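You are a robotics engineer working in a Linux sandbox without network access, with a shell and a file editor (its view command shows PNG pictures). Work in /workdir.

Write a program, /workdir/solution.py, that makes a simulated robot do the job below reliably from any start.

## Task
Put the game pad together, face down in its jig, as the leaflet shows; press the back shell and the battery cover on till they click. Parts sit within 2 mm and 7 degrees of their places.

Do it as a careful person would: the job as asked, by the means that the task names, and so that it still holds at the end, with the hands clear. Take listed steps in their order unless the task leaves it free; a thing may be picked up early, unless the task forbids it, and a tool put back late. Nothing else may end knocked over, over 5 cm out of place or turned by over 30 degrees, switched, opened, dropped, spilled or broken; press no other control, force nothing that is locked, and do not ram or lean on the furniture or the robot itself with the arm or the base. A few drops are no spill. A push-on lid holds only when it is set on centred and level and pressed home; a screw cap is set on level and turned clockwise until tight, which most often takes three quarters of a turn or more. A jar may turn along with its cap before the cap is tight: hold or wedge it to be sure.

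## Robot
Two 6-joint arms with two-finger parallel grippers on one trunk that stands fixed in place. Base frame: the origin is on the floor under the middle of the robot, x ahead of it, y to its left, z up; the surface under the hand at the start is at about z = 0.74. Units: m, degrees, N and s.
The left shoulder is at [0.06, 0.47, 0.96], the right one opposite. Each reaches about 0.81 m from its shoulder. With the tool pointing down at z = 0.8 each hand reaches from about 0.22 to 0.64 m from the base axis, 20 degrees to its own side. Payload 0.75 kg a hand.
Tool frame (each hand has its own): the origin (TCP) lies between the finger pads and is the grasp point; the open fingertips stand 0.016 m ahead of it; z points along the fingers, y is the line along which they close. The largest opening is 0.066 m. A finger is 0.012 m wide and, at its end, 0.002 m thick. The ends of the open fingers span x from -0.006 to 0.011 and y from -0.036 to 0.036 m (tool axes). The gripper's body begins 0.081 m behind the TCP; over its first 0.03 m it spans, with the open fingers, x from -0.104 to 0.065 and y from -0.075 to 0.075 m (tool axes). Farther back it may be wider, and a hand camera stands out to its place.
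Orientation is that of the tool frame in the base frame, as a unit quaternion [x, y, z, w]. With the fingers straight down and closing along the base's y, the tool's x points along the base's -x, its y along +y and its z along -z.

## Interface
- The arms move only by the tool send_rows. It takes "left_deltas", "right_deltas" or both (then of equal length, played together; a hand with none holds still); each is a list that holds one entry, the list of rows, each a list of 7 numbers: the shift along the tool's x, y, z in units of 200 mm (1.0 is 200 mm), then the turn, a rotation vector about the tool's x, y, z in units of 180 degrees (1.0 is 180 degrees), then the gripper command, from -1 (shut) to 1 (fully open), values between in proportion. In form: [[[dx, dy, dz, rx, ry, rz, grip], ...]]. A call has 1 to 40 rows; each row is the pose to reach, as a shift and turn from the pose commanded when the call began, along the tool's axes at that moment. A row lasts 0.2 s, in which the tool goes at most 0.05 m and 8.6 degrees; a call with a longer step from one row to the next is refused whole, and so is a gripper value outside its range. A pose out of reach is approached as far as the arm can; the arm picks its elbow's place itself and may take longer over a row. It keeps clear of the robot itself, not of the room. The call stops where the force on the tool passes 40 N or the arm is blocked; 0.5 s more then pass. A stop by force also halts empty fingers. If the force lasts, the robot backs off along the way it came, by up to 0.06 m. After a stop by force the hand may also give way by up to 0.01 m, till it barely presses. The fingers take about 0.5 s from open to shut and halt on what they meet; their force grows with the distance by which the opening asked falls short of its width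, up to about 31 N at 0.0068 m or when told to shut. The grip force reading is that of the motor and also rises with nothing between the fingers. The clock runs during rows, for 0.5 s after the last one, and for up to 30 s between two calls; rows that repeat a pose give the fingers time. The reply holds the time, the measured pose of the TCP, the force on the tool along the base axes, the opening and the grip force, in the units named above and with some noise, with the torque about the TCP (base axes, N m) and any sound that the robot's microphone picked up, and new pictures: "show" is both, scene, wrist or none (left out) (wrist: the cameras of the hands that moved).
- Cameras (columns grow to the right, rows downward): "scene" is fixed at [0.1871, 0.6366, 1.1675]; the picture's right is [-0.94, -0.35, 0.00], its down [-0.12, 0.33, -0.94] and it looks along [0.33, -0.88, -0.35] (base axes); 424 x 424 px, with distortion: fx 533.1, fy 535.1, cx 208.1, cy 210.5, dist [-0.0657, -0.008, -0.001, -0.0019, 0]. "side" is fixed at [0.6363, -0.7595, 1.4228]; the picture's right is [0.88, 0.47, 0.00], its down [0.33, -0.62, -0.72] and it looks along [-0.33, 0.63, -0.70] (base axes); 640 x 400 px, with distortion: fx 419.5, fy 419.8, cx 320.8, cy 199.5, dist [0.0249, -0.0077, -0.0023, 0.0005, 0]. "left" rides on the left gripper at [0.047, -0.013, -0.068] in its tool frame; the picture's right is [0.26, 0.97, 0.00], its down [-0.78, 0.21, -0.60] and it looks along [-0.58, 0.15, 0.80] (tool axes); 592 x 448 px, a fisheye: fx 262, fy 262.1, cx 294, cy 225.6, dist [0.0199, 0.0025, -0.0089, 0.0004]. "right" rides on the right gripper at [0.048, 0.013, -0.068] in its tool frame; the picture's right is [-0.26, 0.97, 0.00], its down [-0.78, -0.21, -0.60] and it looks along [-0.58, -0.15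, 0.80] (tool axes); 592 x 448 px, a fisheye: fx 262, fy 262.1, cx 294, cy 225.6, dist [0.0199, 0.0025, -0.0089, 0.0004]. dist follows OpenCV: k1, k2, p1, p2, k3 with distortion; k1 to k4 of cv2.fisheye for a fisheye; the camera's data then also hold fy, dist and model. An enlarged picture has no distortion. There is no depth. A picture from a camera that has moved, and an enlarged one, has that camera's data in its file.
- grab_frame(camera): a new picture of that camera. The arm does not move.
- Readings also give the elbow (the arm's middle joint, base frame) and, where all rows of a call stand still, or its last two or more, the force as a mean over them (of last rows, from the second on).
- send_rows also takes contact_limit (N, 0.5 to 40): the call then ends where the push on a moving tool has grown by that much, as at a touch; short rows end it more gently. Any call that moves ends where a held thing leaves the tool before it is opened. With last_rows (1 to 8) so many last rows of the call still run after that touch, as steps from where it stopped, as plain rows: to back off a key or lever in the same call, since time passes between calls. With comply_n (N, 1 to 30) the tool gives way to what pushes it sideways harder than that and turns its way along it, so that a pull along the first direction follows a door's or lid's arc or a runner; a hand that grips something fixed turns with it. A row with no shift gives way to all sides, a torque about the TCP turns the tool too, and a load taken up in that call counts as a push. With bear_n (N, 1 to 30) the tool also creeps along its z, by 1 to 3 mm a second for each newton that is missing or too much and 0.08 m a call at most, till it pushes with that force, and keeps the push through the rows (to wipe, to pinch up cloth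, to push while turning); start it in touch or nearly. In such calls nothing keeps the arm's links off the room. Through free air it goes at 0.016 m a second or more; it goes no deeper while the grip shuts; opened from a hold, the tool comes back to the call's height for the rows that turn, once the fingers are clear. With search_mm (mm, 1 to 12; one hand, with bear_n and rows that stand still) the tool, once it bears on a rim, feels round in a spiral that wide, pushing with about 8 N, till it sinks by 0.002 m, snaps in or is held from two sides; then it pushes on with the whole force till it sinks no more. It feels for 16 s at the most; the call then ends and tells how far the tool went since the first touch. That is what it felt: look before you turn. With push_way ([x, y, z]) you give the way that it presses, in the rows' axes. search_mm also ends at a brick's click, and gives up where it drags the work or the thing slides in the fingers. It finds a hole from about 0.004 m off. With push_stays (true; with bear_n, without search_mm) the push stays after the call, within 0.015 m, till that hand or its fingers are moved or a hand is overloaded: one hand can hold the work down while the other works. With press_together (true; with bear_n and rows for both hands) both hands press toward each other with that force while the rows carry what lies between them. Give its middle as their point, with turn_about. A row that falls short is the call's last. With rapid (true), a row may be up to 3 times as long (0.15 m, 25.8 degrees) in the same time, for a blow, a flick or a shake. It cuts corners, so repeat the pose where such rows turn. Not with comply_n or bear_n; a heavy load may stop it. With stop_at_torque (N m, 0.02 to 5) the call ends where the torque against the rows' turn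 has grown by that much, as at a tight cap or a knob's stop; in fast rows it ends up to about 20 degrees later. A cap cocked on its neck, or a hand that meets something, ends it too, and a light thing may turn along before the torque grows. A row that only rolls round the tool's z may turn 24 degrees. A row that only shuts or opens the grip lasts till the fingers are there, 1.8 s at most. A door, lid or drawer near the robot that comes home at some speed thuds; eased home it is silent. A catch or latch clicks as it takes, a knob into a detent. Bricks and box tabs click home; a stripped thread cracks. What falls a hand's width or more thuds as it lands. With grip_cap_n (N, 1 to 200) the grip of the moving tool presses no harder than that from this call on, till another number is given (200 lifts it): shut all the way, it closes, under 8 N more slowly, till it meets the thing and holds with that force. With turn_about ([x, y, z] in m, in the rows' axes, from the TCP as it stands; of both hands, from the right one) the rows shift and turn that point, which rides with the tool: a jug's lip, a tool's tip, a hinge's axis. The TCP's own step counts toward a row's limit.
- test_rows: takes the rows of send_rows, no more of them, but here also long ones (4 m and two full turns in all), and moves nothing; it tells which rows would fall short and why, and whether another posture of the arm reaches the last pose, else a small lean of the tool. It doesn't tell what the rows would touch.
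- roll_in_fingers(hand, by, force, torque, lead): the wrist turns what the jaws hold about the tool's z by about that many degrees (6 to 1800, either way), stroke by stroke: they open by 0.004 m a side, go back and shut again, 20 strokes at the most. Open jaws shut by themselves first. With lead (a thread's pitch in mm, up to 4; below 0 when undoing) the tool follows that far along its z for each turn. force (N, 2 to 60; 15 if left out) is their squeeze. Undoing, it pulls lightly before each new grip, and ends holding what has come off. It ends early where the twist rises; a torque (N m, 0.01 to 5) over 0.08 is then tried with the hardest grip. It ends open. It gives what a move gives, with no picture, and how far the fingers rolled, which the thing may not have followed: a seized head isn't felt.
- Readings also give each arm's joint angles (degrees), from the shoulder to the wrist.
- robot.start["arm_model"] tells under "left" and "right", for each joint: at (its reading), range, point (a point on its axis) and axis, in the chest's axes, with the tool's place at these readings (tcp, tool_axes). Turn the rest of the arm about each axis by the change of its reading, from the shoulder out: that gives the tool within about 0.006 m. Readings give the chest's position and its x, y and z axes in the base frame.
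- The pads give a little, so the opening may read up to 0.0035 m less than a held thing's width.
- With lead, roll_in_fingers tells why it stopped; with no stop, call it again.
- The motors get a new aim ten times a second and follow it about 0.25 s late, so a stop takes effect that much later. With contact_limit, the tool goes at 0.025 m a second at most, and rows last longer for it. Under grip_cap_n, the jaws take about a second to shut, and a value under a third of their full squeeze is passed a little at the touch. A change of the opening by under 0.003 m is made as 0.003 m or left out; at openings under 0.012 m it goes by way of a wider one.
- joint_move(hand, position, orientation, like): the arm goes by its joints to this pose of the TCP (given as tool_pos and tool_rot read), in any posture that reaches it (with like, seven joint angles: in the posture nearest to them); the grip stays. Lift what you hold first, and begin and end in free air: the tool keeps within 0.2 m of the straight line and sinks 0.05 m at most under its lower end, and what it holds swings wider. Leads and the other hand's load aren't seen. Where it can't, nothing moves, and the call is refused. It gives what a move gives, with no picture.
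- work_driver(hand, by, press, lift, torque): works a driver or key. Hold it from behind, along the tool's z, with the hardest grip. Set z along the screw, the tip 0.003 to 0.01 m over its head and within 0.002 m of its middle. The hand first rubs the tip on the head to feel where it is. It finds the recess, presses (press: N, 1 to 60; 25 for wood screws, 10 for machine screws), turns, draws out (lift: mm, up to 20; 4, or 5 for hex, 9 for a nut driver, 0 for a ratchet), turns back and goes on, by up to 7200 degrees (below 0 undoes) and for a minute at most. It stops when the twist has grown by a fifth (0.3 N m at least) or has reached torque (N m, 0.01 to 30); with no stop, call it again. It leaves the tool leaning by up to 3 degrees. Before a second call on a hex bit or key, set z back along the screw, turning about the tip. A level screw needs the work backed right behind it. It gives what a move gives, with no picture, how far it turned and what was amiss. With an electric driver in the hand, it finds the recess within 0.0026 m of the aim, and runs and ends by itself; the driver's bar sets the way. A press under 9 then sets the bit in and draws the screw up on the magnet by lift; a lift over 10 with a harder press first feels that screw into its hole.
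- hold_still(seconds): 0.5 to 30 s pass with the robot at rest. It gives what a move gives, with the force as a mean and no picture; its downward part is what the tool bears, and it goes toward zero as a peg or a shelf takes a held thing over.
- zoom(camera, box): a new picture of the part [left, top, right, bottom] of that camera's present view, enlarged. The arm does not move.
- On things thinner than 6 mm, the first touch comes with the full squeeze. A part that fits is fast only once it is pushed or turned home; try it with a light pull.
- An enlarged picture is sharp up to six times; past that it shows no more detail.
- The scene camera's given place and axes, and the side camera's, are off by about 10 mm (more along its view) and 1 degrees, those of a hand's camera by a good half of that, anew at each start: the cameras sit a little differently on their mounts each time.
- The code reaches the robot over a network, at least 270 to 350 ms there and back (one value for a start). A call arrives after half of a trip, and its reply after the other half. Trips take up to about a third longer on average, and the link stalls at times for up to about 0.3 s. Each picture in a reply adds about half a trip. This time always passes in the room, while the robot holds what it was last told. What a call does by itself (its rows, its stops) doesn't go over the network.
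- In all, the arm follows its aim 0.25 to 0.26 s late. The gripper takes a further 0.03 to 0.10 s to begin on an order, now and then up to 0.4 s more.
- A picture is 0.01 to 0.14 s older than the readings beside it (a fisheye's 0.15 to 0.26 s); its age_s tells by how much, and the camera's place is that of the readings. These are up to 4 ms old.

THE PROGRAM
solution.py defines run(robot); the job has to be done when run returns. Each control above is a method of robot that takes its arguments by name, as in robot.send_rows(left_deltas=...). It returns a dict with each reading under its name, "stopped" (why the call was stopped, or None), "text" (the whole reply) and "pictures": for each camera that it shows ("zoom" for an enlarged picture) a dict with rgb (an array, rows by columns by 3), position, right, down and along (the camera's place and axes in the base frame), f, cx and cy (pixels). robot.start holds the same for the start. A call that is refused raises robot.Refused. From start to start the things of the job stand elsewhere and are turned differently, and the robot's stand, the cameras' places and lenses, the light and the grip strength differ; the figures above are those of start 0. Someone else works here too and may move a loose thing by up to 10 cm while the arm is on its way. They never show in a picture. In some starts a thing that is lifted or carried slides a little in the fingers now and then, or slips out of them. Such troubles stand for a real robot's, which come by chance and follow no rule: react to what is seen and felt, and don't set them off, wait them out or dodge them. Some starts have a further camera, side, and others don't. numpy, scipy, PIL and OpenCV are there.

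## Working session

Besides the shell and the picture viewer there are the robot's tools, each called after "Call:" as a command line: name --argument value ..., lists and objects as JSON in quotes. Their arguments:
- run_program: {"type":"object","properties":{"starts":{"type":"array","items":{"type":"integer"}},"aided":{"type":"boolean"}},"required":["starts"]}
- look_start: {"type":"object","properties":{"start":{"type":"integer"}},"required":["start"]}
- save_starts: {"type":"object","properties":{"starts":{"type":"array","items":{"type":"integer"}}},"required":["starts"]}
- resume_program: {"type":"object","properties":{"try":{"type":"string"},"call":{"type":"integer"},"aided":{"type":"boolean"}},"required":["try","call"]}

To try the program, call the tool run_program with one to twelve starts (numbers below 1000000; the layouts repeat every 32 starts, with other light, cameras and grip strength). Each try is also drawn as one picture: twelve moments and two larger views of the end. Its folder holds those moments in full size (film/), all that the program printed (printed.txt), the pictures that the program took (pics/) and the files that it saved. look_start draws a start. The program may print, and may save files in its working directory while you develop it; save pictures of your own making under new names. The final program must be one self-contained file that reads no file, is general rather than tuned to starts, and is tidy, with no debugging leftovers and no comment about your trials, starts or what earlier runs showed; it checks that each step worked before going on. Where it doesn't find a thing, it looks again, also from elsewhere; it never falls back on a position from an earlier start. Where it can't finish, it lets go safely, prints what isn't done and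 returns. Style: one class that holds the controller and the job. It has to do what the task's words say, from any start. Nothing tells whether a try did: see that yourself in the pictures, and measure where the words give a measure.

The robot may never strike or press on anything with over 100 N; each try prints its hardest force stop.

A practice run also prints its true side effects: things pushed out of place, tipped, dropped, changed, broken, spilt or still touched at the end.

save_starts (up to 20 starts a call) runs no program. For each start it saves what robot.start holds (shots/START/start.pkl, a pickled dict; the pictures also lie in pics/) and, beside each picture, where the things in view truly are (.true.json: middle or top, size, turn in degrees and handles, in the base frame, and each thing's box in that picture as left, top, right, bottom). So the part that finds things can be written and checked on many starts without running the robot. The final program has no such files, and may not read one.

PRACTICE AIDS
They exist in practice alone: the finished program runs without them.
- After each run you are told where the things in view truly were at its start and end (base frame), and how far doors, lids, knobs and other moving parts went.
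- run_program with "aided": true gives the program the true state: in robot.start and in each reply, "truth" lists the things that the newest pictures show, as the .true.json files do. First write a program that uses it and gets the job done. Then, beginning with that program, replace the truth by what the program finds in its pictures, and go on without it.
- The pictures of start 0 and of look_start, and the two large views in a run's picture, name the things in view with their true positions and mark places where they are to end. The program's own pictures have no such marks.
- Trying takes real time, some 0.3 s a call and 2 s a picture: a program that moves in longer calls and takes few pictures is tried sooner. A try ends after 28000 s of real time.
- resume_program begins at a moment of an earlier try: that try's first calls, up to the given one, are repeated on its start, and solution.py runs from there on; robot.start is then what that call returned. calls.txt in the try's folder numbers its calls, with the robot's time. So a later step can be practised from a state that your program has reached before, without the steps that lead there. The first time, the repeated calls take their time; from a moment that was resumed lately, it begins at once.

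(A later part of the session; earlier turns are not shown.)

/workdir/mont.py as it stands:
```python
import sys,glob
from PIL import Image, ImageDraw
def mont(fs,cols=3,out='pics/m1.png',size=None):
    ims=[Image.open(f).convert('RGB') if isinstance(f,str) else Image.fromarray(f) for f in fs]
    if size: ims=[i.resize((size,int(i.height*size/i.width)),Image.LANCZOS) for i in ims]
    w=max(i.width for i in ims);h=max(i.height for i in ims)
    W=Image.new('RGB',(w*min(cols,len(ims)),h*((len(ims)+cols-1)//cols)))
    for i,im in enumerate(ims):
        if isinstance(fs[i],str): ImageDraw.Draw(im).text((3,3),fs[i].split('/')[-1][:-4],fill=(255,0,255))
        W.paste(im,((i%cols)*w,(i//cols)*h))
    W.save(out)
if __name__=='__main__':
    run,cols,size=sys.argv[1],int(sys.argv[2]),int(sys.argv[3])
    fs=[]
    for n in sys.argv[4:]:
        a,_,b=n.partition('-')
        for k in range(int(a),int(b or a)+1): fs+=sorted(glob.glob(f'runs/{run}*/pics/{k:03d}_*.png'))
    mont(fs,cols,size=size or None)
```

Call:
run_program --starts '[240,233,235,236,227,231,224,229,239,241,243,245]'

```text
start 240: the program ran to its end; ended at 1270 s after 440 calls; force stops 0; side effects: pad key on the floor; picture: runs/050_start240/film.png
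truly, at the start (base frame, m): orange pad button middle [0.404, -0.115, 0.746], turned 150.0 degrees; cream pad button middle [0.402, -0.319, 0.746], turned -113.0 degrees; cream pad button middle [0.457, -0.123, 0.746], turned 173.0 degrees; orange pad button middle [0.641, -0.308, 0.746], turned -73.0 degrees; direction key middle [0.374, 0.064, 0.746], turned 73.0 degrees; start key strip middle [0.636, 0.089, 0.745], turned 120.0 degrees; contact rubber middle [0.501, 0.224, 0.756], turned -97.0 degrees; contact rubber middle [0.492, 0.148, 0.756], turned -97.0 degrees; pad circuit board middle [0.557, 0.178, 0.758], turned -97.0 degrees; battery pack middle [0.44, 0.026, 0.744], turned 58.0 degrees; back shell middle [0.521, -0.271, 0.749], turned 178.0 degrees; battery cover middle [0.381, -0.238, 0.746], turned 28.0 degrees; polish bottle middle [0.35, -0.432, 0.776], turned -95.0 degrees; alcohol bottle middle [0.425, -0.432, 0.783], turned -80.0 degrees; swab tube middle [0.505, -0.431, 0.783], turned -85.0 degrees; front shell middle [0.525, -0.05, 0.759], turned -90.0 degrees
truly, at the end (base frame, m): orange pad button middle [0.525, -0.08, 0.753], turned 79.0 degrees; cream pad button middle [0.537, -0.092, 0.753], turned -136.0 degrees; cream pad button middle [0.071, -0.319, 0.006], turned 143.0 degrees; orange pad button middle [0.513, -0.092, 0.753], turned -59.0 degrees; direction key middle [0.525, -0.008, 0.753], turned 90.0 degrees; start key strip middle [0.519, -0.049, 0.753], turned 90.0 degrees; contact rubber middle [0.501, 0.224, 0.756], turned -97.0 degrees; contact rubber middle [0.492, 0.148, 0.756], turned -97.0 degrees; pad circuit board middle [0.557, 0.178, 0.758], turned -97.0 degrees; battery pack middle [0.44, 0.026, 0.744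], turned 58.0 degrees; back shell middle [0.521, -0.271, 0.749], turned 178.0 degrees; battery cover middle [0.381, -0.238, 0.746], turned 28.0 degrees; polish bottle middle [0.35, -0.432, 0.776], turned -95.0 degrees; alcohol bottle middle [0.425, -0.432, 0.783], turned -80.0 degrees; yellow lead middle [0.422, 0.431, 0.743]; swab tube middle [0.505, -0.431, 0.783], turned -85.0 degrees
Stopped, as no cream button is to be found. Not fitted: cream button, rubber, rubber, board, back shell, battery, cover

start 233: the program ran to its end; ended at 964 s after 390 calls; force stops 0; side effects: none; picture: runs/050_start233/film.png
truly, at the start (base frame, m): orange pad button middle [0.342, 0.035, 0.746], turned 94.0 degrees; cream pad button middle [0.401, -0.094, 0.746], turned -21.0 degrees; cream pad button middle [0.325, -0.032, 0.746], turned 127.0 degrees; orange pad button middle [0.351, -0.222, 0.746], turned -109.0 degrees; direction key middle [0.393, -0.176, 0.746], turned 76.0 degrees; start key strip middle [0.37, -0.04, 0.745], turned 47.0 degrees; contact rubber middle [0.502, 0.17, 0.756], turned -86.0 degrees; contact rubber middle [0.507, 0.094, 0.756], turned -86.0 degrees; pad circuit board middle [0.565, 0.136, 0.758], turned -86.0 degrees; battery pack middle [0.378, 0.195, 0.744], turned -38.0 degrees; back shell middle [0.544, -0.264, 0.749], turned 53.0 degrees; battery cover middle [0.578, -0.02, 0.746], turned -140.0 degrees; front shell middle [0.475, -0.05, 0.759], turned -90.0 degrees; ribbed rest middle [0.535, 0.134, 0.747], turned -86.0 degrees; yellow lead middle [0.372, 0.431, 0.743]; alcohol bottle middle [0.375, -0.432, 0.783], turned -80.0 degrees
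truly, at the end (base frame, m): orange pad button middle [0.475, -0.08, 0.753], turned 47.0 degrees; cream pad button middle [0.475, -0.104, 0.753], turned 3.0 degrees; cream pad button middle [0.487, -0.092, 0.753], turned 126.0 degrees; orange pad button middle [0.463, -0.092, 0.753], turned -101.0 degrees; direction key middle [0.475, -0.008, 0.753], turned 0.0 degrees; start key strip middle [0.469, -0.05, 0.753], turned -89.0 degrees; contact rubber middle [0.474, -0.092, 0.761], turned -90.0 degrees; contact rubber middle [0.475, -0.008, 0.761], turned -180.0 degrees; pad circuit board middle [0.476, -0.05, 0.766], turned -90.0 degrees; battery pack middle [0.475, -0.05, 0.778], turned -90.0 degrees; back shell middle [0.475, -0.05, 0.768], turned 90.0 degrees; battery cover middle [0.475, -0.05, 0.779], turned -90.0 degrees; polish bottle middle [0.3, -0.432, 0.776], turned -95.0 degrees; alcohol bottle middle [0.375, -0.432, 0.783], turned -80.0 degrees; yellow lead middle [0.372, 0.431, 0.743]; swab tube middle [0.455, -0.431, 0.783], turned -85.0 degrees
The game pad is assembled.

start 235: the program ran to its end; ended at 846 s after 336 calls; force stops 0; side effects: none; picture: runs/050_start235/film.png
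truly, at the start (base frame, m): orange pad button middle [0.402, 0.015, 0.746], turned -110.0 degrees; cream pad button middle [0.288, -0.069, 0.746], turned -142.0 degrees; cream pad button middle [0.362, -0.046, 0.746], turned 33.0 degrees; orange pad button middle [0.439, -0.157, 0.746], turned -93.0 degrees; direction key middle [0.59, 0.014, 0.746], turned -89.0 degrees; start key strip middle [0.336, 0.031, 0.745], turned 95.0 degrees; contact rubber middle [0.52, 0.249, 0.756], turned -99.0 degrees; contact rubber middle [0.508, 0.174, 0.756], turned -99.0 degrees; pad circuit board middle [0.574, 0.202, 0.758], turned -99.0 degrees; battery pack middle [0.357, 0.126, 0.744], turned 141.0 degrees; back shell middle [0.564, -0.205, 0.749], turned 90.0 degrees; battery cover middle [0.348, -0.14, 0.746], turned 108.0 degrees; ribbed rest middle [0.544, 0.207, 0.747], turned -99.0 degrees; front shell middle [0.475, 0.0, 0.759], turned -90.0 degrees; yellow plug middle [0.484, 0.447, 0.746], turned -90.0 degrees; yellow lead middle [0.372, 0.481, 0.743]
truly, at the end (base frame, m): orange pad button middle [0.463, -0.042, 0.753], turned -103.0 degrees; cream pad button middle [0.487, -0.042, 0.753], turned -172.0 degrees; cream pad button middle [0.475, -0.054, 0.753], turned 90.0 degrees; orange pad button middle [0.475, -0.03, 0.753], turned -151.0 degrees; direction key middle [0.475, 0.042, 0.753], turned -180.0 degrees; start key strip middle [0.469, 0.0, 0.753], turned 90.0 degrees; contact rubber middle [0.475, 0.043, 0.761], turned -180.0 degrees; contact rubber middle [0.475, -0.042, 0.761], turned -91.0 degrees; pad circuit board middle [0.475, 0.0, 0.766], turned -90.0 degrees; battery pack middle [0.475, 0.001, 0.778], turned -90.0 degrees; back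 shell middle [0.475, 0.0, 0.768], turned 90.0 degrees; battery cover middle [0.475, 0.0, 0.779], turned 90.0 degrees; polish bottle middle [0.3, -0.382, 0.776], turned -95.0 degrees; alcohol bottle middle [0.375, -0.382, 0.783], turned -80.0 degrees; swab tube middle [0.455, -0.381, 0.783], turned -85.0 degrees; yellow lead middle [0.372, 0.481, 0.743]
The game pad is assembled.

start 236: the program ran to its end; ended at 829 s after 341 calls; force stops 0; side effects: none; picture: runs/050_start236/film.png
truly, at the start (base frame, m): orange pad button middle [0.405, -0.068, 0.746], turned 121.0 degrees; cream pad button middle [0.37, -0.052, 0.746], turned -11.0 degrees; cream pad button middle [0.33, -0.337, 0.746], turned -109.0 degrees; orange pad button middle [0.594, -0.033, 0.746], turned -127.0 degrees; direction key middle [0.332, -0.124, 0.746], turned 66.0 degrees; start key strip middle [0.556, -0.095, 0.745], turned -60.0 degrees; contact rubber middle [0.394, 0.187, 0.756], turned -122.0 degrees; contact rubber middle [0.354, 0.122, 0.756], turned -122.0 degrees; pad circuit board middle [0.426, 0.122, 0.758], turned -122.0 degrees; battery pack middle [0.372, -0.272, 0.744], turned -11.0 degrees; back shell middle [0.53, -0.337, 0.749], turned -54.0 degrees; battery cover middle [0.3, -0.254, 0.746], turned 63.0 degrees; front shell middle [0.475, -0.1, 0.759], turned -90.0 degrees; alcohol bottle middle [0.375, -0.482, 0.783], turned -80.0 degrees; polish bottle middle [0.3, -0.482, 0.776], turned -95.0 degrees; swab tube middle [0.455, -0.481, 0.783], turned -85.0 degrees
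truly, at the end (base frame, m): orange pad button middle [0.475, -0.13, 0.753], turned 91.0 degrees; cream pad button middle [0.475, -0.154, 0.753], turned 16.0 degrees; cream pad button middle [0.487, -0.142, 0.753], turned -40.0 degrees; orange pad button middle [0.463, -0.142, 0.753], turned -85.0 degrees; direction key middle [0.475, -0.058, 0.753], turned 91.0 degrees; start key strip middle [0.469, -0.1, 0.753], turned -90.0 degrees; contact rubber middle [0.475, -0.058, 0.761], turned -180.0 degrees; contact rubber middle [0.476, -0.142, 0.761], turned -90.0 degrees; pad circuit board middle [0.475, -0.1, 0.766], turned -90.0 degrees; battery pack middle [0.475, -0.1, 0.778], turned -90.0 degrees; back shell middle [0.475, -0.1, 0.768], turned 90.0 degrees; battery cover middle [0.475, -0.1, 0.779], turned 90.0 degrees; yellow lead middle [0.372, 0.381, 0.743]; polish bottle middle [0.3, -0.482, 0.776], turned -95.0 degrees; alcohol bottle middle [0.375, -0.482, 0.783], turned -80.0 degrees; swab tube middle [0.455, -0.481, 0.783], turned -85.0 degrees
The game pad is assembled.

start 227: the program ran to its end; ended at 1008 s after 413 calls; force stops 0; side effects: none; picture: runs/050_start227/film.png
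truly, at the start (base frame, m): orange pad button middle [0.588, 0.037, 0.746], turned 149.0 degrees; cream pad button middle [0.671, -0.364, 0.746], turned -62.0 degrees; cream pad button middle [0.351, -0.114, 0.746], turned -8.0 degrees; orange pad button middle [0.422, -0.236, 0.746], turned -84.0 degrees; direction key middle [0.403, 0.134, 0.746], turned 104.0 degrees; start key strip middle [0.602, -0.138, 0.745], turned -158.0 degrees; contact rubber middle [0.501, 0.185, 0.756], turned -78.0 degrees; contact rubber middle [0.518, 0.111, 0.756], turned -78.0 degrees; pad circuit board middle [0.569, 0.161, 0.758], turned -78.0 degrees; battery pack middle [0.403, -0.3, 0.744], turned 35.0 degrees; back shell middle [0.537, -0.281, 0.749], turned 4.0 degrees; battery cover middle [0.412, 0.056, 0.746], turned 126.0 degrees; ribbed rest middle [0.54, 0.155, 0.747], turned -78.0 degrees; alcohol bottle middle [0.425, -0.482, 0.783], turned -80.0 degrees; polish bottle middle [0.35, -0.482, 0.776], turned -95.0 degrees; front shell middle [0.525, -0.1, 0.759], turned -90.0 degrees
truly, at the end (base frame, m): orange pad button middle [0.513, -0.142, 0.753], turned 165.0 degrees; cream pad button middle [0.525, -0.154, 0.753], turned -76.0 degrees; cream pad button middle [0.537, -0.142, 0.753], turned -7.0 degrees; orange pad button middle [0.525, -0.13, 0.753], turned -92.0 degrees; direction key middle [0.525, -0.058, 0.753], turned 90.0 degrees; start key strip middle [0.519, -0.1, 0.753], turned -90.0 degrees; contact rubber middle [0.525, -0.058, 0.761], turned -180.0 degrees; contact rubber middle [0.524, -0.142, 0.761], turned -90.0 degrees; pad circuit board middle [0.524, -0.1, 0.766], turned -90.0 degrees; battery pack middle [0.525, -0.1, 0.778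], turned 90.0 degrees; back shell middle [0.525, -0.1, 0.768], turned 90.0 degrees; battery cover middle [0.525, -0.1, 0.779], turned 90.0 degrees; polish bottle middle [0.35, -0.482, 0.776], turned -95.0 degrees; yellow lead middle [0.422, 0.381, 0.743]; alcohol bottle middle [0.425, -0.482, 0.783], turned -80.0 degrees; swab tube middle [0.505, -0.481, 0.783], turned -85.0 degrees
The game pad is assembled.

start 231: the program ran to its end; ended at 831 s after 342 calls; force stops 0; side effects: none; picture: runs/050_start231/film.png
truly, at the start (base frame, m): orange pad button middle [0.505, 0.112, 0.746], turned 178.0 degrees; cream pad button middle [0.333, -0.236, 0.746], turned 41.0 degrees; cream pad button middle [0.391, -0.039, 0.746], turned -168.0 degrees; orange pad button middle [0.603, -0.141, 0.746], turned -92.0 degrees; direction key middle [0.398, 0.035, 0.746], turned -11.0 degrees; start key strip middle [0.334, -0.077, 0.745], turned 116.0 degrees; contact rubber middle [0.371, 0.192, 0.756], turned -92.0 degrees; contact rubber middle [0.368, 0.116, 0.756], turned -92.0 degrees; pad circuit board middle [0.43, 0.152, 0.758], turned -92.0 degrees; battery pack middle [0.57, -0.021, 0.744], turned 65.0 degrees; back shell middle [0.403, -0.306, 0.749], turned -13.0 degrees; battery cover middle [0.527, -0.188, 0.746], turned 88.0 degrees; ribbed rest middle [0.4, 0.153, 0.747], turned -92.0 degrees; yellow plug middle [0.484, 0.397, 0.746], turned -90.0 degrees; yellow lead middle [0.372, 0.431, 0.743]; front shell middle [0.475, -0.05, 0.759], turned -90.0 degrees
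truly, at the end (base frame, m): orange pad button middle [0.475, -0.08, 0.753], turned 131.0 degrees; cream pad button middle [0.487, -0.092, 0.753], turned 140.0 degrees; cream pad button middle [0.475, -0.104, 0.753], turned -154.0 degrees; orange pad button middle [0.463, -0.092, 0.753], turned -46.0 degrees; direction key middle [0.475, -0.008, 0.753], turned 0.0 degrees; start key strip middle [0.469, -0.05, 0.753], turned 90.0 degrees; contact rubber middle [0.475, -0.007, 0.761], turned 180.0 degrees; contact rubber middle [0.475, -0.092, 0.761], turned -90.0 degrees; pad circuit board middle [0.475, -0.049, 0.766], turned -90.0 degrees; battery pack middle [0.475, -0.05, 0.778], turned 90.0 degrees; back shell middle [0.475, -0.05, 0.768], turned 90.0 degrees; battery cover middle [0.475, -0.05, 0.779], turned 90.0 degrees; polish bottle middle [0.3, -0.432, 0.776], turned -95.0 degrees; alcohol bottle middle [0.375, -0.432, 0.783], turned -80.0 degrees; yellow lead middle [0.372, 0.431, 0.743]; swab tube middle [0.455, -0.431, 0.783], turned -85.0 degrees
The game pad is assembled.

start 224: the program ran to its end; ended at 817 s after 353 calls; force stops 0; side effects: none; picture: runs/050_start224/film.png
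truly, at the start (base frame, m): orange pad button middle [0.443, -0.268, 0.746], turned 130.0 degrees; cream pad button middle [0.396, -0.19, 0.746], turned 77.0 degrees; cream pad button middle [0.342, -0.079, 0.746], turned -178.0 degrees; orange pad button middle [0.392, -0.101, 0.746], turned 5.0 degrees; direction key middle [0.445, -0.337, 0.746], turned -120.0 degrees; start key strip middle [0.298, 0.009, 0.745], turned 23.0 degrees; contact rubber middle [0.492, 0.122, 0.756], turned -117.0 degrees; contact rubber middle [0.457, 0.054, 0.756], turned -117.0 degrees; pad circuit board middle [0.529, 0.06, 0.758], turned -117.0 degrees; battery pack middle [0.362, -0.416, 0.744], turned 24.0 degrees; back shell middle [0.558, -0.349, 0.749], turned 78.0 degrees; battery cover middle [0.345, -0.277, 0.746], turned -60.0 degrees; ribbed rest middle [0.502, 0.074, 0.747], turned -117.0 degrees; front shell middle [0.475, -0.15, 0.759], turned -90.0 degrees; alcohol bottle middle [0.375, -0.532, 0.783], turned -80.0 degrees; swab tube middle [0.455, -0.531, 0.783], turned -85.0 degrees
truly, at the end (base frame, m): orange pad button middle [0.463, -0.192, 0.753], turned -167.0 degrees; cream pad button middle [0.475, -0.204, 0.753], turned 112.0 degrees; cream pad button middle [0.487, -0.192, 0.753], turned 76.0 degrees; orange pad button middle [0.475, -0.18, 0.753], turned -26.0 degrees; direction key middle [0.475, -0.108, 0.753], turned -90.0 degrees; start key strip middle [0.469, -0.15, 0.753], turned -90.0 degrees; contact rubber middle [0.475, -0.108, 0.761], turned 180.0 degrees; contact rubber middle [0.475, -0.192, 0.761], turned -90.0 degrees; pad circuit board middle [0.474, -0.15, 0.766], turned -90.0 degrees; battery pack middle [0.475, -0.15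, 0.778], turned 90.0 degrees; back shell middle [0.475, -0.15, 0.768], turned 90.0 degrees; battery cover middle [0.475, -0.15, 0.779], turned -90.0 degrees; yellow lead middle [0.372, 0.331, 0.743]; polish bottle middle [0.3, -0.532, 0.776], turned -95.0 degrees; alcohol bottle middle [0.375, -0.532, 0.783], turned -80.0 degrees; swab tube middle [0.455, -0.531, 0.783], turned -85.0 degrees
The game pad is assembled.

start 229: the program ran to its end; ended at 918 s after 383 calls; force stops 0; side effects: none; picture: runs/050_start229/film.png
truly, at the start (base frame, m): orange pad button middle [0.436, 0.048, 0.746], turned -137.0 degrees; cream pad button middle [0.292, -0.162, 0.746], turned -65.0 degrees; cream pad button middle [0.424, -0.38, 0.746], turned 78.0 degrees; orange pad button middle [0.533, -0.123, 0.746], turned -171.0 degrees; direction key middle [0.36, -0.155, 0.746], turned -31.0 degrees; start key strip middle [0.596, -0.128, 0.745], turned -70.0 degrees; contact rubber middle [0.509, 0.172, 0.756], turned -91.0 degrees; contact rubber middle [0.508, 0.096, 0.756], turned -91.0 degrees; pad circuit board middle [0.569, 0.133, 0.758], turned -91.0 degrees; battery pack middle [0.352, -0.002, 0.744], turned 8.0 degrees; back shell middle [0.574, -0.334, 0.749], turned 106.0 degrees; battery cover middle [0.476, -0.279, 0.746], turned -4.0 degrees; ribbed rest middle [0.539, 0.133, 0.747], turned -91.0 degrees; front shell middle [0.475, -0.1, 0.759], turned -90.0 degrees; yellow lead middle [0.372, 0.381, 0.743]; yellow plug middle [0.484, 0.347, 0.746], turned -90.0 degrees
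truly, at the end (base frame, m): orange pad button middle [0.475, -0.129, 0.753], turned 164.0 degrees; cream pad button middle [0.475, -0.154, 0.753], turned -64.0 degrees; cream pad button middle [0.487, -0.142, 0.753], turned 70.0 degrees; orange pad button middle [0.463, -0.142, 0.753], turned -144.0 degrees; direction key middle [0.475, -0.058, 0.753], turned 0.0 degrees; start key strip middle [0.469, -0.1, 0.753], turned -90.0 degrees; contact rubber middle [0.475, -0.058, 0.761], turned 180.0 degrees; contact rubber middle [0.476, -0.142, 0.761], turned -90.0 degrees; pad circuit board middle [0.475, -0.1, 0.766], turned -90.0 degrees; battery pack middle [0.475, -0.1, 0.778], turned -90.0 degrees; back shell middle [0.475, -0.1, 0.768], turned -90.0 degrees; battery cover middle [0.475, -0.1, 0.779], turned 90.0 degrees; yellow lead middle [0.372, 0.381, 0.743]; polish bottle middle [0.3, -0.482, 0.776], turned -95.0 degrees; alcohol bottle middle [0.375, -0.482, 0.783], turned -80.0 degrees; yellow plug middle [0.484, 0.347, 0.746], turned -90.0 degrees
The game pad is assembled.

start 239: the program ran to its end; ended at 962 s after 405 calls; force stops 0; side effects: none; picture: runs/050_start239/film.png
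truly, at the start (base frame, m): orange pad button middle [0.561, -0.173, 0.746], turned 59.0 degrees; cream pad button middle [0.405, -0.086, 0.746], turned -166.0 degrees; cream pad button middle [0.573, -0.092, 0.746], turned -138.0 degrees; orange pad button middle [0.546, -0.241, 0.746], turned 14.0 degrees; direction key middle [0.376, -0.274, 0.746], turned 27.0 degrees; start key strip middle [0.451, -0.421, 0.745], turned -110.0 degrees; contact rubber middle [0.491, 0.111, 0.756], turned -81.0 degrees; contact rubber middle [0.503, 0.036, 0.756], turned -81.0 degrees; pad circuit board middle [0.557, 0.083, 0.758], turned -81.0 degrees; battery pack middle [0.354, -0.126, 0.744], turned 31.0 degrees; back shell middle [0.564, -0.366, 0.749], turned -83.0 degrees; battery cover middle [0.452, -0.284, 0.746], turned -85.0 degrees; front shell middle [0.475, -0.15, 0.759], turned -90.0 degrees; ribbed rest middle [0.528, 0.079, 0.747], turned -81.0 degrees; yellow plug middle [0.484, 0.297, 0.746], turned -90.0 degrees; yellow lead middle [0.372, 0.331, 0.743]
truly, at the end (base frame, m): orange pad button middle [0.463, -0.192, 0.753], turned 101.0 degrees; cream pad button middle [0.487, -0.192, 0.753], turned 116.0 degrees; cream pad button middle [0.475, -0.204, 0.753], turned -179.0 degrees; orange pad button middle [0.475, -0.18, 0.753], turned -1.0 degrees; direction key middle [0.475, -0.108, 0.753], turned 0.0 degrees; start key strip middle [0.469, -0.149, 0.753], turned -90.0 degrees; contact rubber middle [0.476, -0.108, 0.761], turned 0.0 degrees; contact rubber middle [0.476, -0.191, 0.761], turned -90.0 degrees; pad circuit board middle [0.475, -0.15, 0.766], turned -90.0 degrees; battery pack middle [0.475, -0.15, 0.778], turned 90.0 degrees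; back shell middle [0.475, -0.15, 0.768], turned -90.0 degrees; battery cover middle [0.475, -0.15, 0.779], turned -90.0 degrees; yellow lead middle [0.372, 0.331, 0.743]; yellow plug middle [0.484, 0.297, 0.746], turned -90.0 degrees; polish bottle middle [0.3, -0.532, 0.776], turned -95.0 degrees; alcohol bottle middle [0.375, -0.532, 0.783], turned -80.0 degrees
The game pad is assembled.

start 241: the program ran to its end; ended at 969 s after 391 calls; force stops 0; side effects: none; picture: runs/050_start241/film.png
truly, at the start (base frame, m): orange pad button middle [0.394, -0.102, 0.746], turned 15.0 degrees; cream pad button middle [0.32, -0.33, 0.746], turned 176.0 degrees; cream pad button middle [0.305, 0.008, 0.746], turned 162.0 degrees; orange pad button middle [0.445, -0.2, 0.746], turned -72.0 degrees; direction key middle [0.452, 0.312, 0.746], turned 111.0 degrees; start key strip middle [0.383, 0.179, 0.745], turned 40.0 degrees; contact rubber middle [0.51, 0.166, 0.756], turned -98.0 degrees; contact rubber middle [0.5, 0.09, 0.756], turned -98.0 degrees; pad circuit board middle [0.566, 0.12, 0.758], turned -98.0 degrees; battery pack middle [0.442, -0.329, 0.744], turned -38.0 degrees; back shell middle [0.54, -0.26, 0.749], turned -85.0 degrees; battery cover middle [0.336, -0.196, 0.746], turned 178.0 degrees; swab tube middle [0.455, -0.431, 0.783], turned -85.0 degrees; alcohol bottle middle [0.375, -0.432, 0.783], turned -80.0 degrees; contact spray can middle [0.535, -0.43, 0.792], turned -105.0 degrees; polish bottle middle [0.3, -0.432, 0.776], turned -95.0 degrees
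truly, at the end (base frame, m): orange pad button middle [0.475, -0.08, 0.753], turned -16.0 degrees; cream pad button middle [0.487, -0.092, 0.753], turned -45.0 degrees; cream pad button middle [0.475, -0.104, 0.753], turned 177.0 degrees; orange pad button middle [0.462, -0.092, 0.753], turned -76.0 degrees; direction key middle [0.475, -0.008, 0.753], turned 0.0 degrees; start key strip middle [0.469, -0.05, 0.753], turned -90.0 degrees; contact rubber middle [0.475, -0.092, 0.761], turned -90.0 degrees; contact rubber middle [0.475, -0.008, 0.761], turned 180.0 degrees; pad circuit board middle [0.476, -0.05, 0.766], turned -90.0 degrees; battery pack middle [0.475, -0.05, 0.778], turned 90.0 degrees; back shell middle [0.475, -0.05, 0.768], turned -90.0 degrees; battery cover middle [0.475, -0.05, 0.779], turned -90.0 degrees; polish bottle middle [0.3, -0.432, 0.776], turned -95.0 degrees; alcohol bottle middle [0.375, -0.432, 0.783], turned -80.0 degrees; yellow lead middle [0.372, 0.431, 0.743]; swab tube middle [0.455, -0.431, 0.783], turned -85.0 degrees
The game pad is assembled.

start 243: the program ran to its end; ended at 985 s after 396 calls; force stops 0; side effects: none; picture: runs/050_start243/film.png
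truly, at the start (base frame, m): orange pad button middle [0.559, 0.118, 0.746], turned 163.0 degrees; cream pad button middle [0.399, 0.009, 0.746], turned -118.0 degrees; cream pad button middle [0.511, -0.199, 0.746], turned -47.0 degrees; orange pad button middle [0.433, -0.126, 0.746], turned 105.0 degrees; direction key middle [0.344, 0.037, 0.746], turned -16.0 degrees; start key strip middle [0.356, 0.259, 0.745], turned 177.0 degrees; contact rubber middle [0.426, 0.311, 0.756], turned -83.0 degrees; contact rubber middle [0.435, 0.235, 0.756], turned -83.0 degrees; pad circuit board middle [0.491, 0.281, 0.758], turned -83.0 degrees; battery pack middle [0.31, -0.217, 0.744], turned -51.0 degrees; back shell middle [0.578, -0.116, 0.749], turned 95.0 degrees; battery cover middle [0.329, 0.136, 0.746], turned 64.0 degrees; front shell middle [0.475, 0.05, 0.759], turned -90.0 degrees; ribbed rest middle [0.461, 0.277, 0.747], turned -83.0 degrees; leaflet middle [0.734, 0.05, 0.873], turned -90.0 degrees; polish bottle middle [0.3, -0.332, 0.776], turned -95.0 degrees
truly, at the end (base frame, m): orange pad button middle [0.463, 0.008, 0.753], turned 105.0 degrees; cream pad button middle [0.487, 0.008, 0.753], turned -123.0 degrees; orange pad button middle [0.475, 0.02, 0.753], turned 74.0 degrees; direction key middle [0.475, 0.092, 0.753], turned -90.0 degrees; start key strip middle [0.469, 0.051, 0.753], turned -90.0 degrees; contact rubber middle [0.475, 0.092, 0.761], turned 180.0 degrees; contact rubber middle [0.475, 0.008, 0.761], turned -90.0 degrees; pad circuit board middle [0.475, 0.05, 0.766], turned -90.0 degrees; battery pack middle [0.475, 0.05, 0.778], turned -90.0 degrees; back shell middle [0.475, 0.05, 0.768], turned 90.0 degrees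; battery cover middle [0.475, 0.05, 0.779], turned 90.0 degrees; polish bottle middle [0.3, -0.332, 0.776], turned -95.0 degrees; alcohol bottle middle [0.375, -0.332, 0.783], turned -80.0 degrees; swab tube middle [0.455, -0.331, 0.783], turned -85.0 degrees; ribbed rest middle [0.461, 0.277, 0.747], turned -83.0 degrees; contact spray can middle [0.535, -0.33, 0.792], turned -105.0 degrees
The game pad is assembled.

start 245: the program ran to its end; ended at 950 s after 394 calls; force stops 0; side effects: none; picture: runs/050_start245/film.png
truly, at the start (base frame, m): orange pad button middle [0.323, -0.335, 0.746], turned -100.0 degrees; cream pad button middle [0.318, -0.132, 0.746], turned -75.0 degrees; cream pad button middle [0.589, -0.068, 0.746], turned 164.0 degrees; orange pad button middle [0.304, -0.089, 0.746], turned 93.0 degrees; direction key middle [0.369, 0.072, 0.746], turned 91.0 degrees; start key strip middle [0.379, -0.091, 0.745], turned -78.0 degrees; contact rubber middle [0.505, 0.099, 0.756], turned -94.0 degrees; contact rubber middle [0.499, 0.023, 0.756], turned -94.0 degrees; pad circuit board middle [0.563, 0.056, 0.758], turned -94.0 degrees; battery pack middle [0.39, -0.293, 0.744], turned -137.0 degrees; back shell middle [0.438, -0.407, 0.749], turned -165.0 degrees; battery cover middle [0.307, -0.014, 0.746], turned -97.0 degrees; ribbed rest middle [0.533, 0.059, 0.747], turned -94.0 degrees; front shell middle [0.475, -0.15, 0.759], turned -90.0 degrees; alcohol bottle middle [0.375, -0.532, 0.783], turned -80.0 degrees; swab tube middle [0.455, -0.531, 0.783], turned -85.0 degrees
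truly, at the end (base frame, m): orange pad button middle [0.475, -0.18, 0.753], turned -116.0 degrees; cream pad button middle [0.487, -0.192, 0.753], turned 179.0 degrees; cream pad button middle [0.475, -0.204, 0.753], turned 115.0 degrees; orange pad button middle [0.463, -0.192, 0.753], turned 109.0 degrees; direction key middle [0.475, -0.108, 0.753], turned 90.0 degrees; start key strip middle [0.469, -0.15, 0.753], turned -90.0 degrees; contact rubber middle [0.475, -0.108, 0.761], turned 180.0 degrees; contact rubber middle [0.476, -0.192, 0.761], turned -90.0 degrees; pad circuit board middle [0.475, -0.15, 0.766], turned -90.0 degrees; battery pack middle [0.475, -0.15, 0.778], turned -90.0 degrees; back shell middle [0.475, -0.15, 0.768], turned -90.0 degrees; battery cover middle [0.475, -0.15, 0.779], turned -90.0 degrees; yellow lead middle [0.372, 0.331, 0.743]; yellow plug middle [0.484, 0.297, 0.746], turned -90.0 degrees; yellow plug middle [0.49, 0.363, 0.746], turned -90.0 degrees; polish bottle middle [0.3, -0.532, 0.776], turned -95.0 degrees
The game pad is assembled.
```

View /workdir/runs/050_start240/film.png

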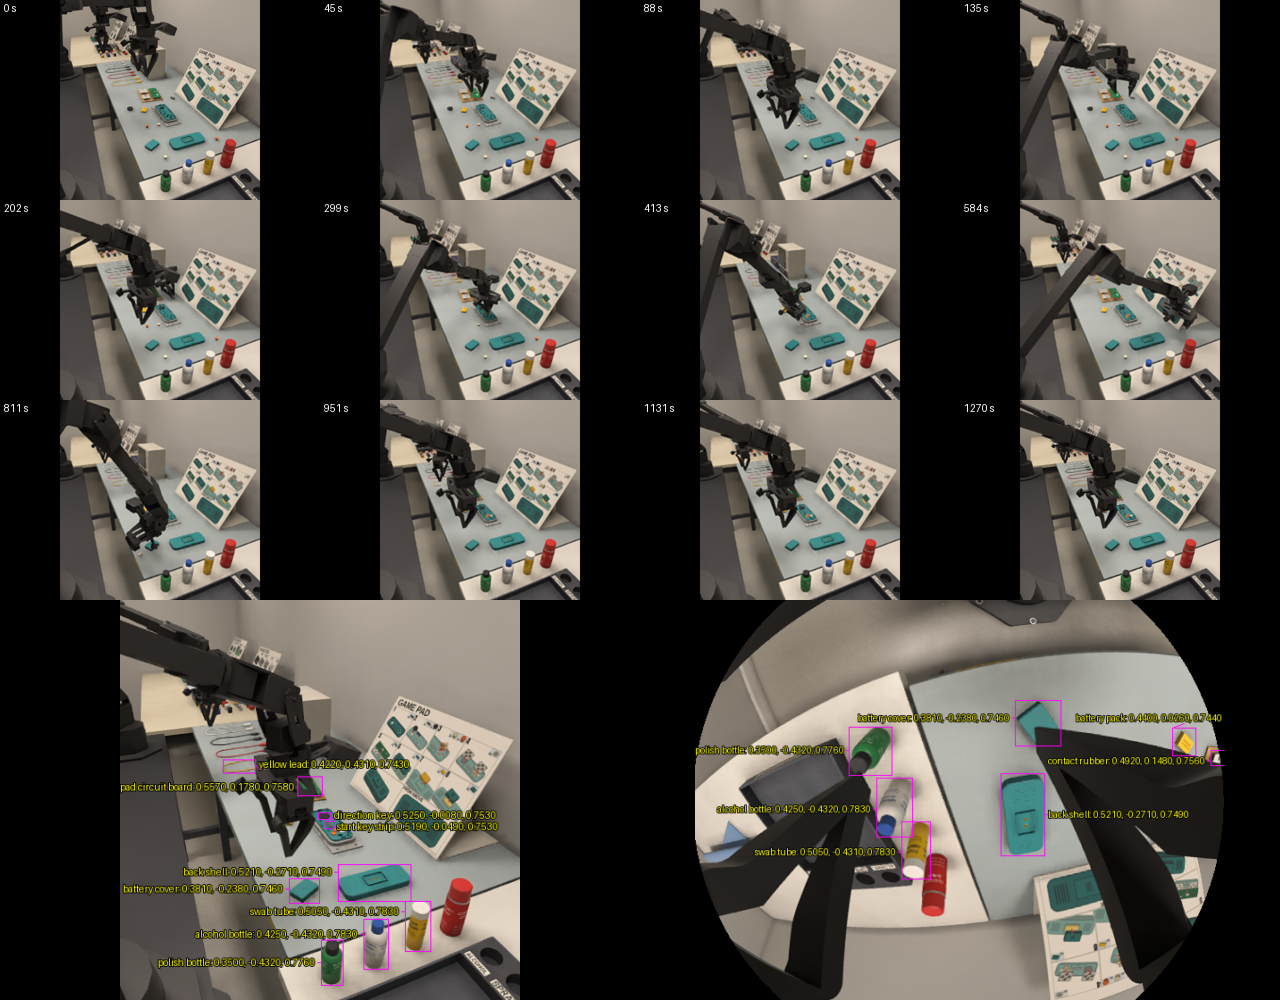

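```bash
cd /workdir && ls runs/050_start240/ runs/050_start240/pics | head -30; ls runs/050_start240/pics | wc -l; awk '{printf "%s:%s:%s ", $1,$2,substr($4,1,4)}' runs/050_start240/calls.txt | cut -c1500-6000; head -c 600 runs/050_start240/calls.txt
```

```text
runs/050_start240/:
calls.txt
film
film.png
pics
printed.txt
solution.py

runs/050_start240/pics:
000_left.json
000_left.png
000_right.json
000_right.png
000_scene.json
000_scene.png
000_side.json
000_side.png
008_left.json
008_left.png
010_left.json
010_left.png
013_left.json
013_left.png
015_left.json
015_left.png
019_zoom.json
019_zoom.png
024_right.json
024_right.png
027_right.json
324
278.7:zoom 112:282.8:send 113:283.1:zoom 114:285.6:send 115:287.5:send 116:289.0:send 117:291.3:send 118:291.6:zoom 119:298.6:send 120:299.0:zoom 121:301.8:send 122:303.8:send 123:305.7:send 124:307.8:send 125:309.6:send 126:310.0:zoom 127:311.9:send 128:314.6:send 129:314.9:zoom 130:321.6:send 131:321.9:zoom 132:326.1:send 133:326.5:zoom 134:329.1:send 135:330.7:send 136:332.6:send 137:334.5:send 138:335.9:send 139:338.2:send 140:338.5:zoom 141:341.0:send 142:345.9:send 143:346.3:zoom 144:349.8:send 145:351.4:send 146:354.0:send 147:358.5:send 148:358.9:zoom 149:365.5:send 150:365.9:zoom 151:368.2:send 152:370.3:send 153:371.8:send 154:374.2:send 155:374.5:zoom 156:378.5:send 157:378.8:zoom 158:381.7:send 159:383.8:send 160:385.9:send 161:386.2:zoom 162:388.1:send 163:390.8:send 164:391.1:zoom 165:397.0:send 166:397.3:zoom 167:402.5:send 168:402.9:zoom 169:405.3:send 170:407.2:send 171:408.6:send 172:410.9:send 173:412.6:send 174:416.5:send 175:416.8:zoom 176:424.7:send 177:425.0:grab 178:431.1:send 179:431.4:zoom 180:439.7:send 181:440.0:zoom 182:443.0:send 183:444.7:send 184:446.3:send 185:447.6:send 186:449.8:send 187:450.1:zoom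 188:459.1:send 189:459.6:zoom 190:462.1:send 191:463.8:send 192:466.5:send 193:472.9:send 194:473.2:zoom 195:483.6:send 196:483.9:zoom 197:486.9:send 198:488.1:send 199:490.4:send 200:490.7:zoom 201:498.2:send 202:505.2:send 203:505.6:zoom 204:508.9:send 205:510.4:send 206:513.0:send 207:518.4:send 208:518.7:zoom 209:522.5:send 210:522.9:zoom 211:525.2:send 212:526.6:send 213:529.0:send 214:529.4:zoom 215:533.4:send 216:534.5:join 217:536.1:send 218:544.5:send 219:544.8:zoom 220:554.1:send 221:554.5:grab 222:561.1:send 223:566.5:send 224:566.9:zoom 225:578.2:send 226:583.6:send 227:583.9:zoom 228:593.7:send 229:594.1:grab 230:597.2:send 231:597.5:grab 232:601.2:send 233:601.5:grab 234:604.4:send 235:604.7:grab 236:614.1:send 237:614.4:zoom 238:625.3:send 239:625.6:zoom 240:629.5:send 241:629.9:zoom 242:637.7:send 243:638.0:zoom 244:640.7:send 245:642.6:send 246:644.5:send 247:646.0:send 248:647.1:join 249:649.4:send 250:651.0:send 251:654.7:send 252:655.1:zoom 253:659.0:send 254:659.3:zoom 255:661.8:send 256:663.5:send 257:664.9:send 258:667.2:send 259:667.5:zoom 260:671.7:send 261:672.8:join 262:674.5:send 263:685.1:send 264:685.4:zoom 265:693.7:send 266:694.0:grab 267:700.8:send 268:701.2:zoom 269:710.5:send 270:710.8:zoom 271:718.4:send 272:718.7:grab 273:721.8:send 274:722.1:grab 275:725.7:send 276:726.1:grab 277:729.0:send 278:729.3:grab 279:740.7:send 280:741.0:zoom 281:746.7:send 282:747.0:zoom 283:749.9:send 284:751.4:send 285:753.6:send 286:753.9:zoom 287:756.2:send 288:762.9:send 289:769.4:send 290:769.7:zoom 291:772.8:send 292:774.5:send 293:777.1:send 294:787.2:send 295:787.5:zoom 296:796.5:send 297:796.8:zoom 298:802.5:send 299:802.8:grab 300:811.1:send 301:811.4:zoom 302:820.5:send 303:820.9:zoom 304:828.3:send 305:828.7:zoom 306:831.6:send 307:833.5:send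 308:835.5:send 309:837.3:send 310:838.8:send 311:841.1:send 312:841.4:zoom 313:847.0:send 314:852.1:send 315:852.5:zoom 316:855.5:send 317:857.2:send 318:859.9:send 319:866.2:send 320:871.5:send 321:871.9:zoom 322:877.3:send 323:877.8:zoom 324:880.1:send 325:881.5:send 326:883.9:send 327:884.2:zoom 328:893.1:send 329:893.4:zoom 330:896.2:send 331:898.2:send 332:900.5:send 333:900.8:zoom 334:903.5:send 335:905.4:send 336:914.0:send 337:915.9:send 338:916.2:zoom 339:918.1:send 340:920.7:send 341:921.1:zoom 342:926.1:send 343:926.5:grab 344:933.5:send 345:938.2:send 346:938.5:zoom 347:944.9:send 348:945.2:zoom 349:951.4:send 350:951.7:grab 351:954.7:send 352:955.1:grab 353:958.7:send 354:959.0:grab 355:961.8:send 356:962.2:grab 357:968.5:send 358:972.4:send 359:972.7:zoom 360:983.9:send 361:984.2:zoom 362:994.6:send 363:999.4:send 364:999.7:zoom 365:1015.9:send 366:1020.2:send 367:1020.5:grab 368:1023.5:send 369:1023.9:grab 370:1027.5:send 371:1027.8:grab 372:1030.8:send 373:1031.1:grab 374:1040.5:send 375:1040.9:zoom 376:1049.7:send 377:1050.1:zoom 378:1059.1:send 379:1059.4:zoom 380:1068.3:send 381:1068.6:grab 382:1071.7:send 383:1072.0:grab 384:1075.6:send 385:1076.0:grab 386:1078.8:send 387:1079.2:grab 388:1087.0:send 389:1092.5:send 390:1092.8:zoom 391:1103.2:send 392:1103.6:zoom 393:1112.7:send 394:1113.1:zoom 395:1120.2:send 396:1120.6:grab 397:1123.6:send 398:1124.0:grab 399:1127.6:send 400:1128.0:grab 401:1130.8:send 402:1131.2:grab 403:1140.7:send 404:1141.0:zoom 405:1151.0:send 406:1156.9:send 407:1157.3:zoom 408:116
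1 0.9 s joint_move
2 5.4 s send_rows
3 6.5 s joint_move
4 9.8 s send_rows
5 14.2 s send_rows
6 14.5 s grab_frame
7 17.5 s send_rows
8 17.9 s grab_frame
9 21.6 s send_rows
10 21.9 s grab_frame
11 24.7 s send_rows
12 25.1 s grab_frame
13 26.6 s send_rows
14 31.1 s send_rows
15 31.4 s zoom
16 33.1 s send_rows
17 37.2 s send_rows
18 41.5 s send_rows
19 41.8 s grab_frame
20 44.9 s send_rows
21 45.2 s grab_frame
22 48.9 s send_rows
23 49.2 s grab_frame
24 52.0 s send_rows
25 52.4 s grab_frame
26 53.8 s send_rows
27 58.2 s send_rows
28 58.6 s zoom
29 60.4 s send_rows
30 65.8 s send_rows
31 71.1 s sen
```

```bash
cd /workdir && cat runs/050_start240/pics/019_zoom.json | head -c 700; echo; cat > fin.py <<'EOF'
import glob,json,re,sys,os
from mont import mont
def pics(run):
    calls=[l.split() for l in open(f'runs/{run}/calls.txt')]
    calls=[(int(c[0]),float(c[1])) for c in calls if c[3] in('zoom','grab_frame')]
    fs=sorted(f for f in glob.glob(f'runs/{run}/pics/*.png') if not os.path.basename(f).startswith('000'))
    return [(n,t,f) for (n,t),f in zip(calls,fs)]
if __name__=='__main__':
    run,a,b=sys.argv[1],int(sys.argv[2]),int(sys.argv[3])
    P=[p for p in pics(run) if a<=p[0]<=b and (len(sys.argv)>5 or 'zoom' in p[2])]
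    print(' '.join(f'{os.path.basename(f)[:3]}=c{n}' for n,t,f in P))
    cols=int(sys.argv[4]) if len(sys.argv)>4 else 7
    mont([p[2] for p in P],cols,size=1500//cols)
EOF
python fin.py 050_start240 165 350 8
```

```text
{"position": [0.3616, 0.1955, 0.9334], "right": [0.5772, 0.8166, 0.0029], "down": [0.6557, -0.4655, 0.5944], "along": [0.4868, -0.3412, -0.8041], "f": 813.8, "cx": 284.8, "cy": 406.3, "age_s": 0.25}
201=c166 203=c168 211=c175 215=c179 218=c181 224=c187 226=c189 232=c194 234=c196 239=c200 242=c203 248=c208 250=c210 254=c214 259=c219 265=c224 269=c227 279=c237 282=c239 284=c241 286=c243 296=c252 298=c254 303=c259 309=c264 313=c268 315=c270 326=c280 328=c282 332=c286 337=c290 342=c295 344=c297 349=c301 351=c303 353=c305 360=c312 363=c315 370=c321 372=c323 376=c327 378=c329 382=c333 388=c338 391=c341 396=c346 398=c348
```

View /workdir/pics/m1.png

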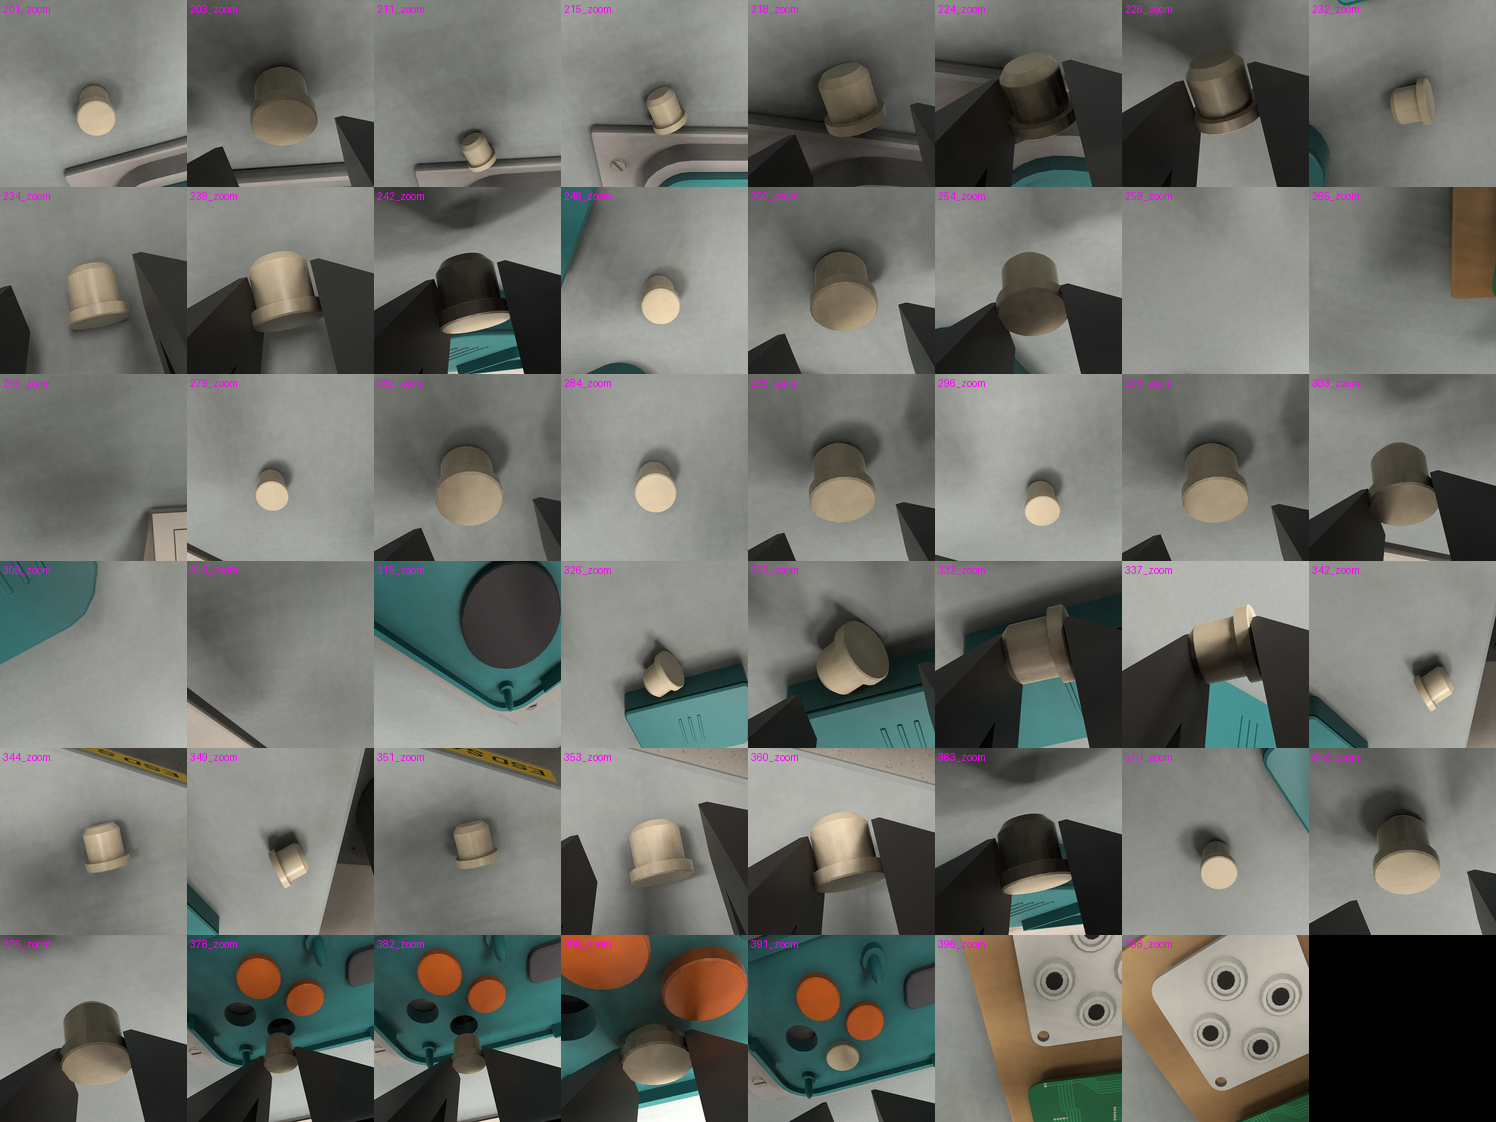

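```bash
cd /workdir && python - <<'EOF'
from fin import *
P={n:f for n,t,f in pics('050_start240')}
Q=pics('050_start243')
print([n for n,t,f in Q if 100<n<260])
mont([P[n] for n in (118,140,155,168,210,214,243,259)],4,size=375)
EOF
cp pics/m1.png pics/m2.png; python fin.py 050_start243 150 250 8
```

```text
[104, 107, 110, 112, 116, 118, 124, 126, 131, 135, 138, 141, 143, 148, 150, 156, 159, 161, 163, 168, 170, 176, 181, 188, 191, 197, 203, 206, 208, 210, 212, 216, 218, 223, 226, 229, 231, 235, 237, 245, 248, 250, 252, 256, 258]
183=c150 189=c156 193=c159 195=c161 197=c163 203=c168 205=c170 212=c176 217=c181 225=c188 228=c191 235=c197 241=c203 245=c206 249=c210 251=c212 256=c216 258=c218 263=c223 266=c226 270=c229 272=c231 276=c235 278=c237 287=c245 290=c248 292=c250
```

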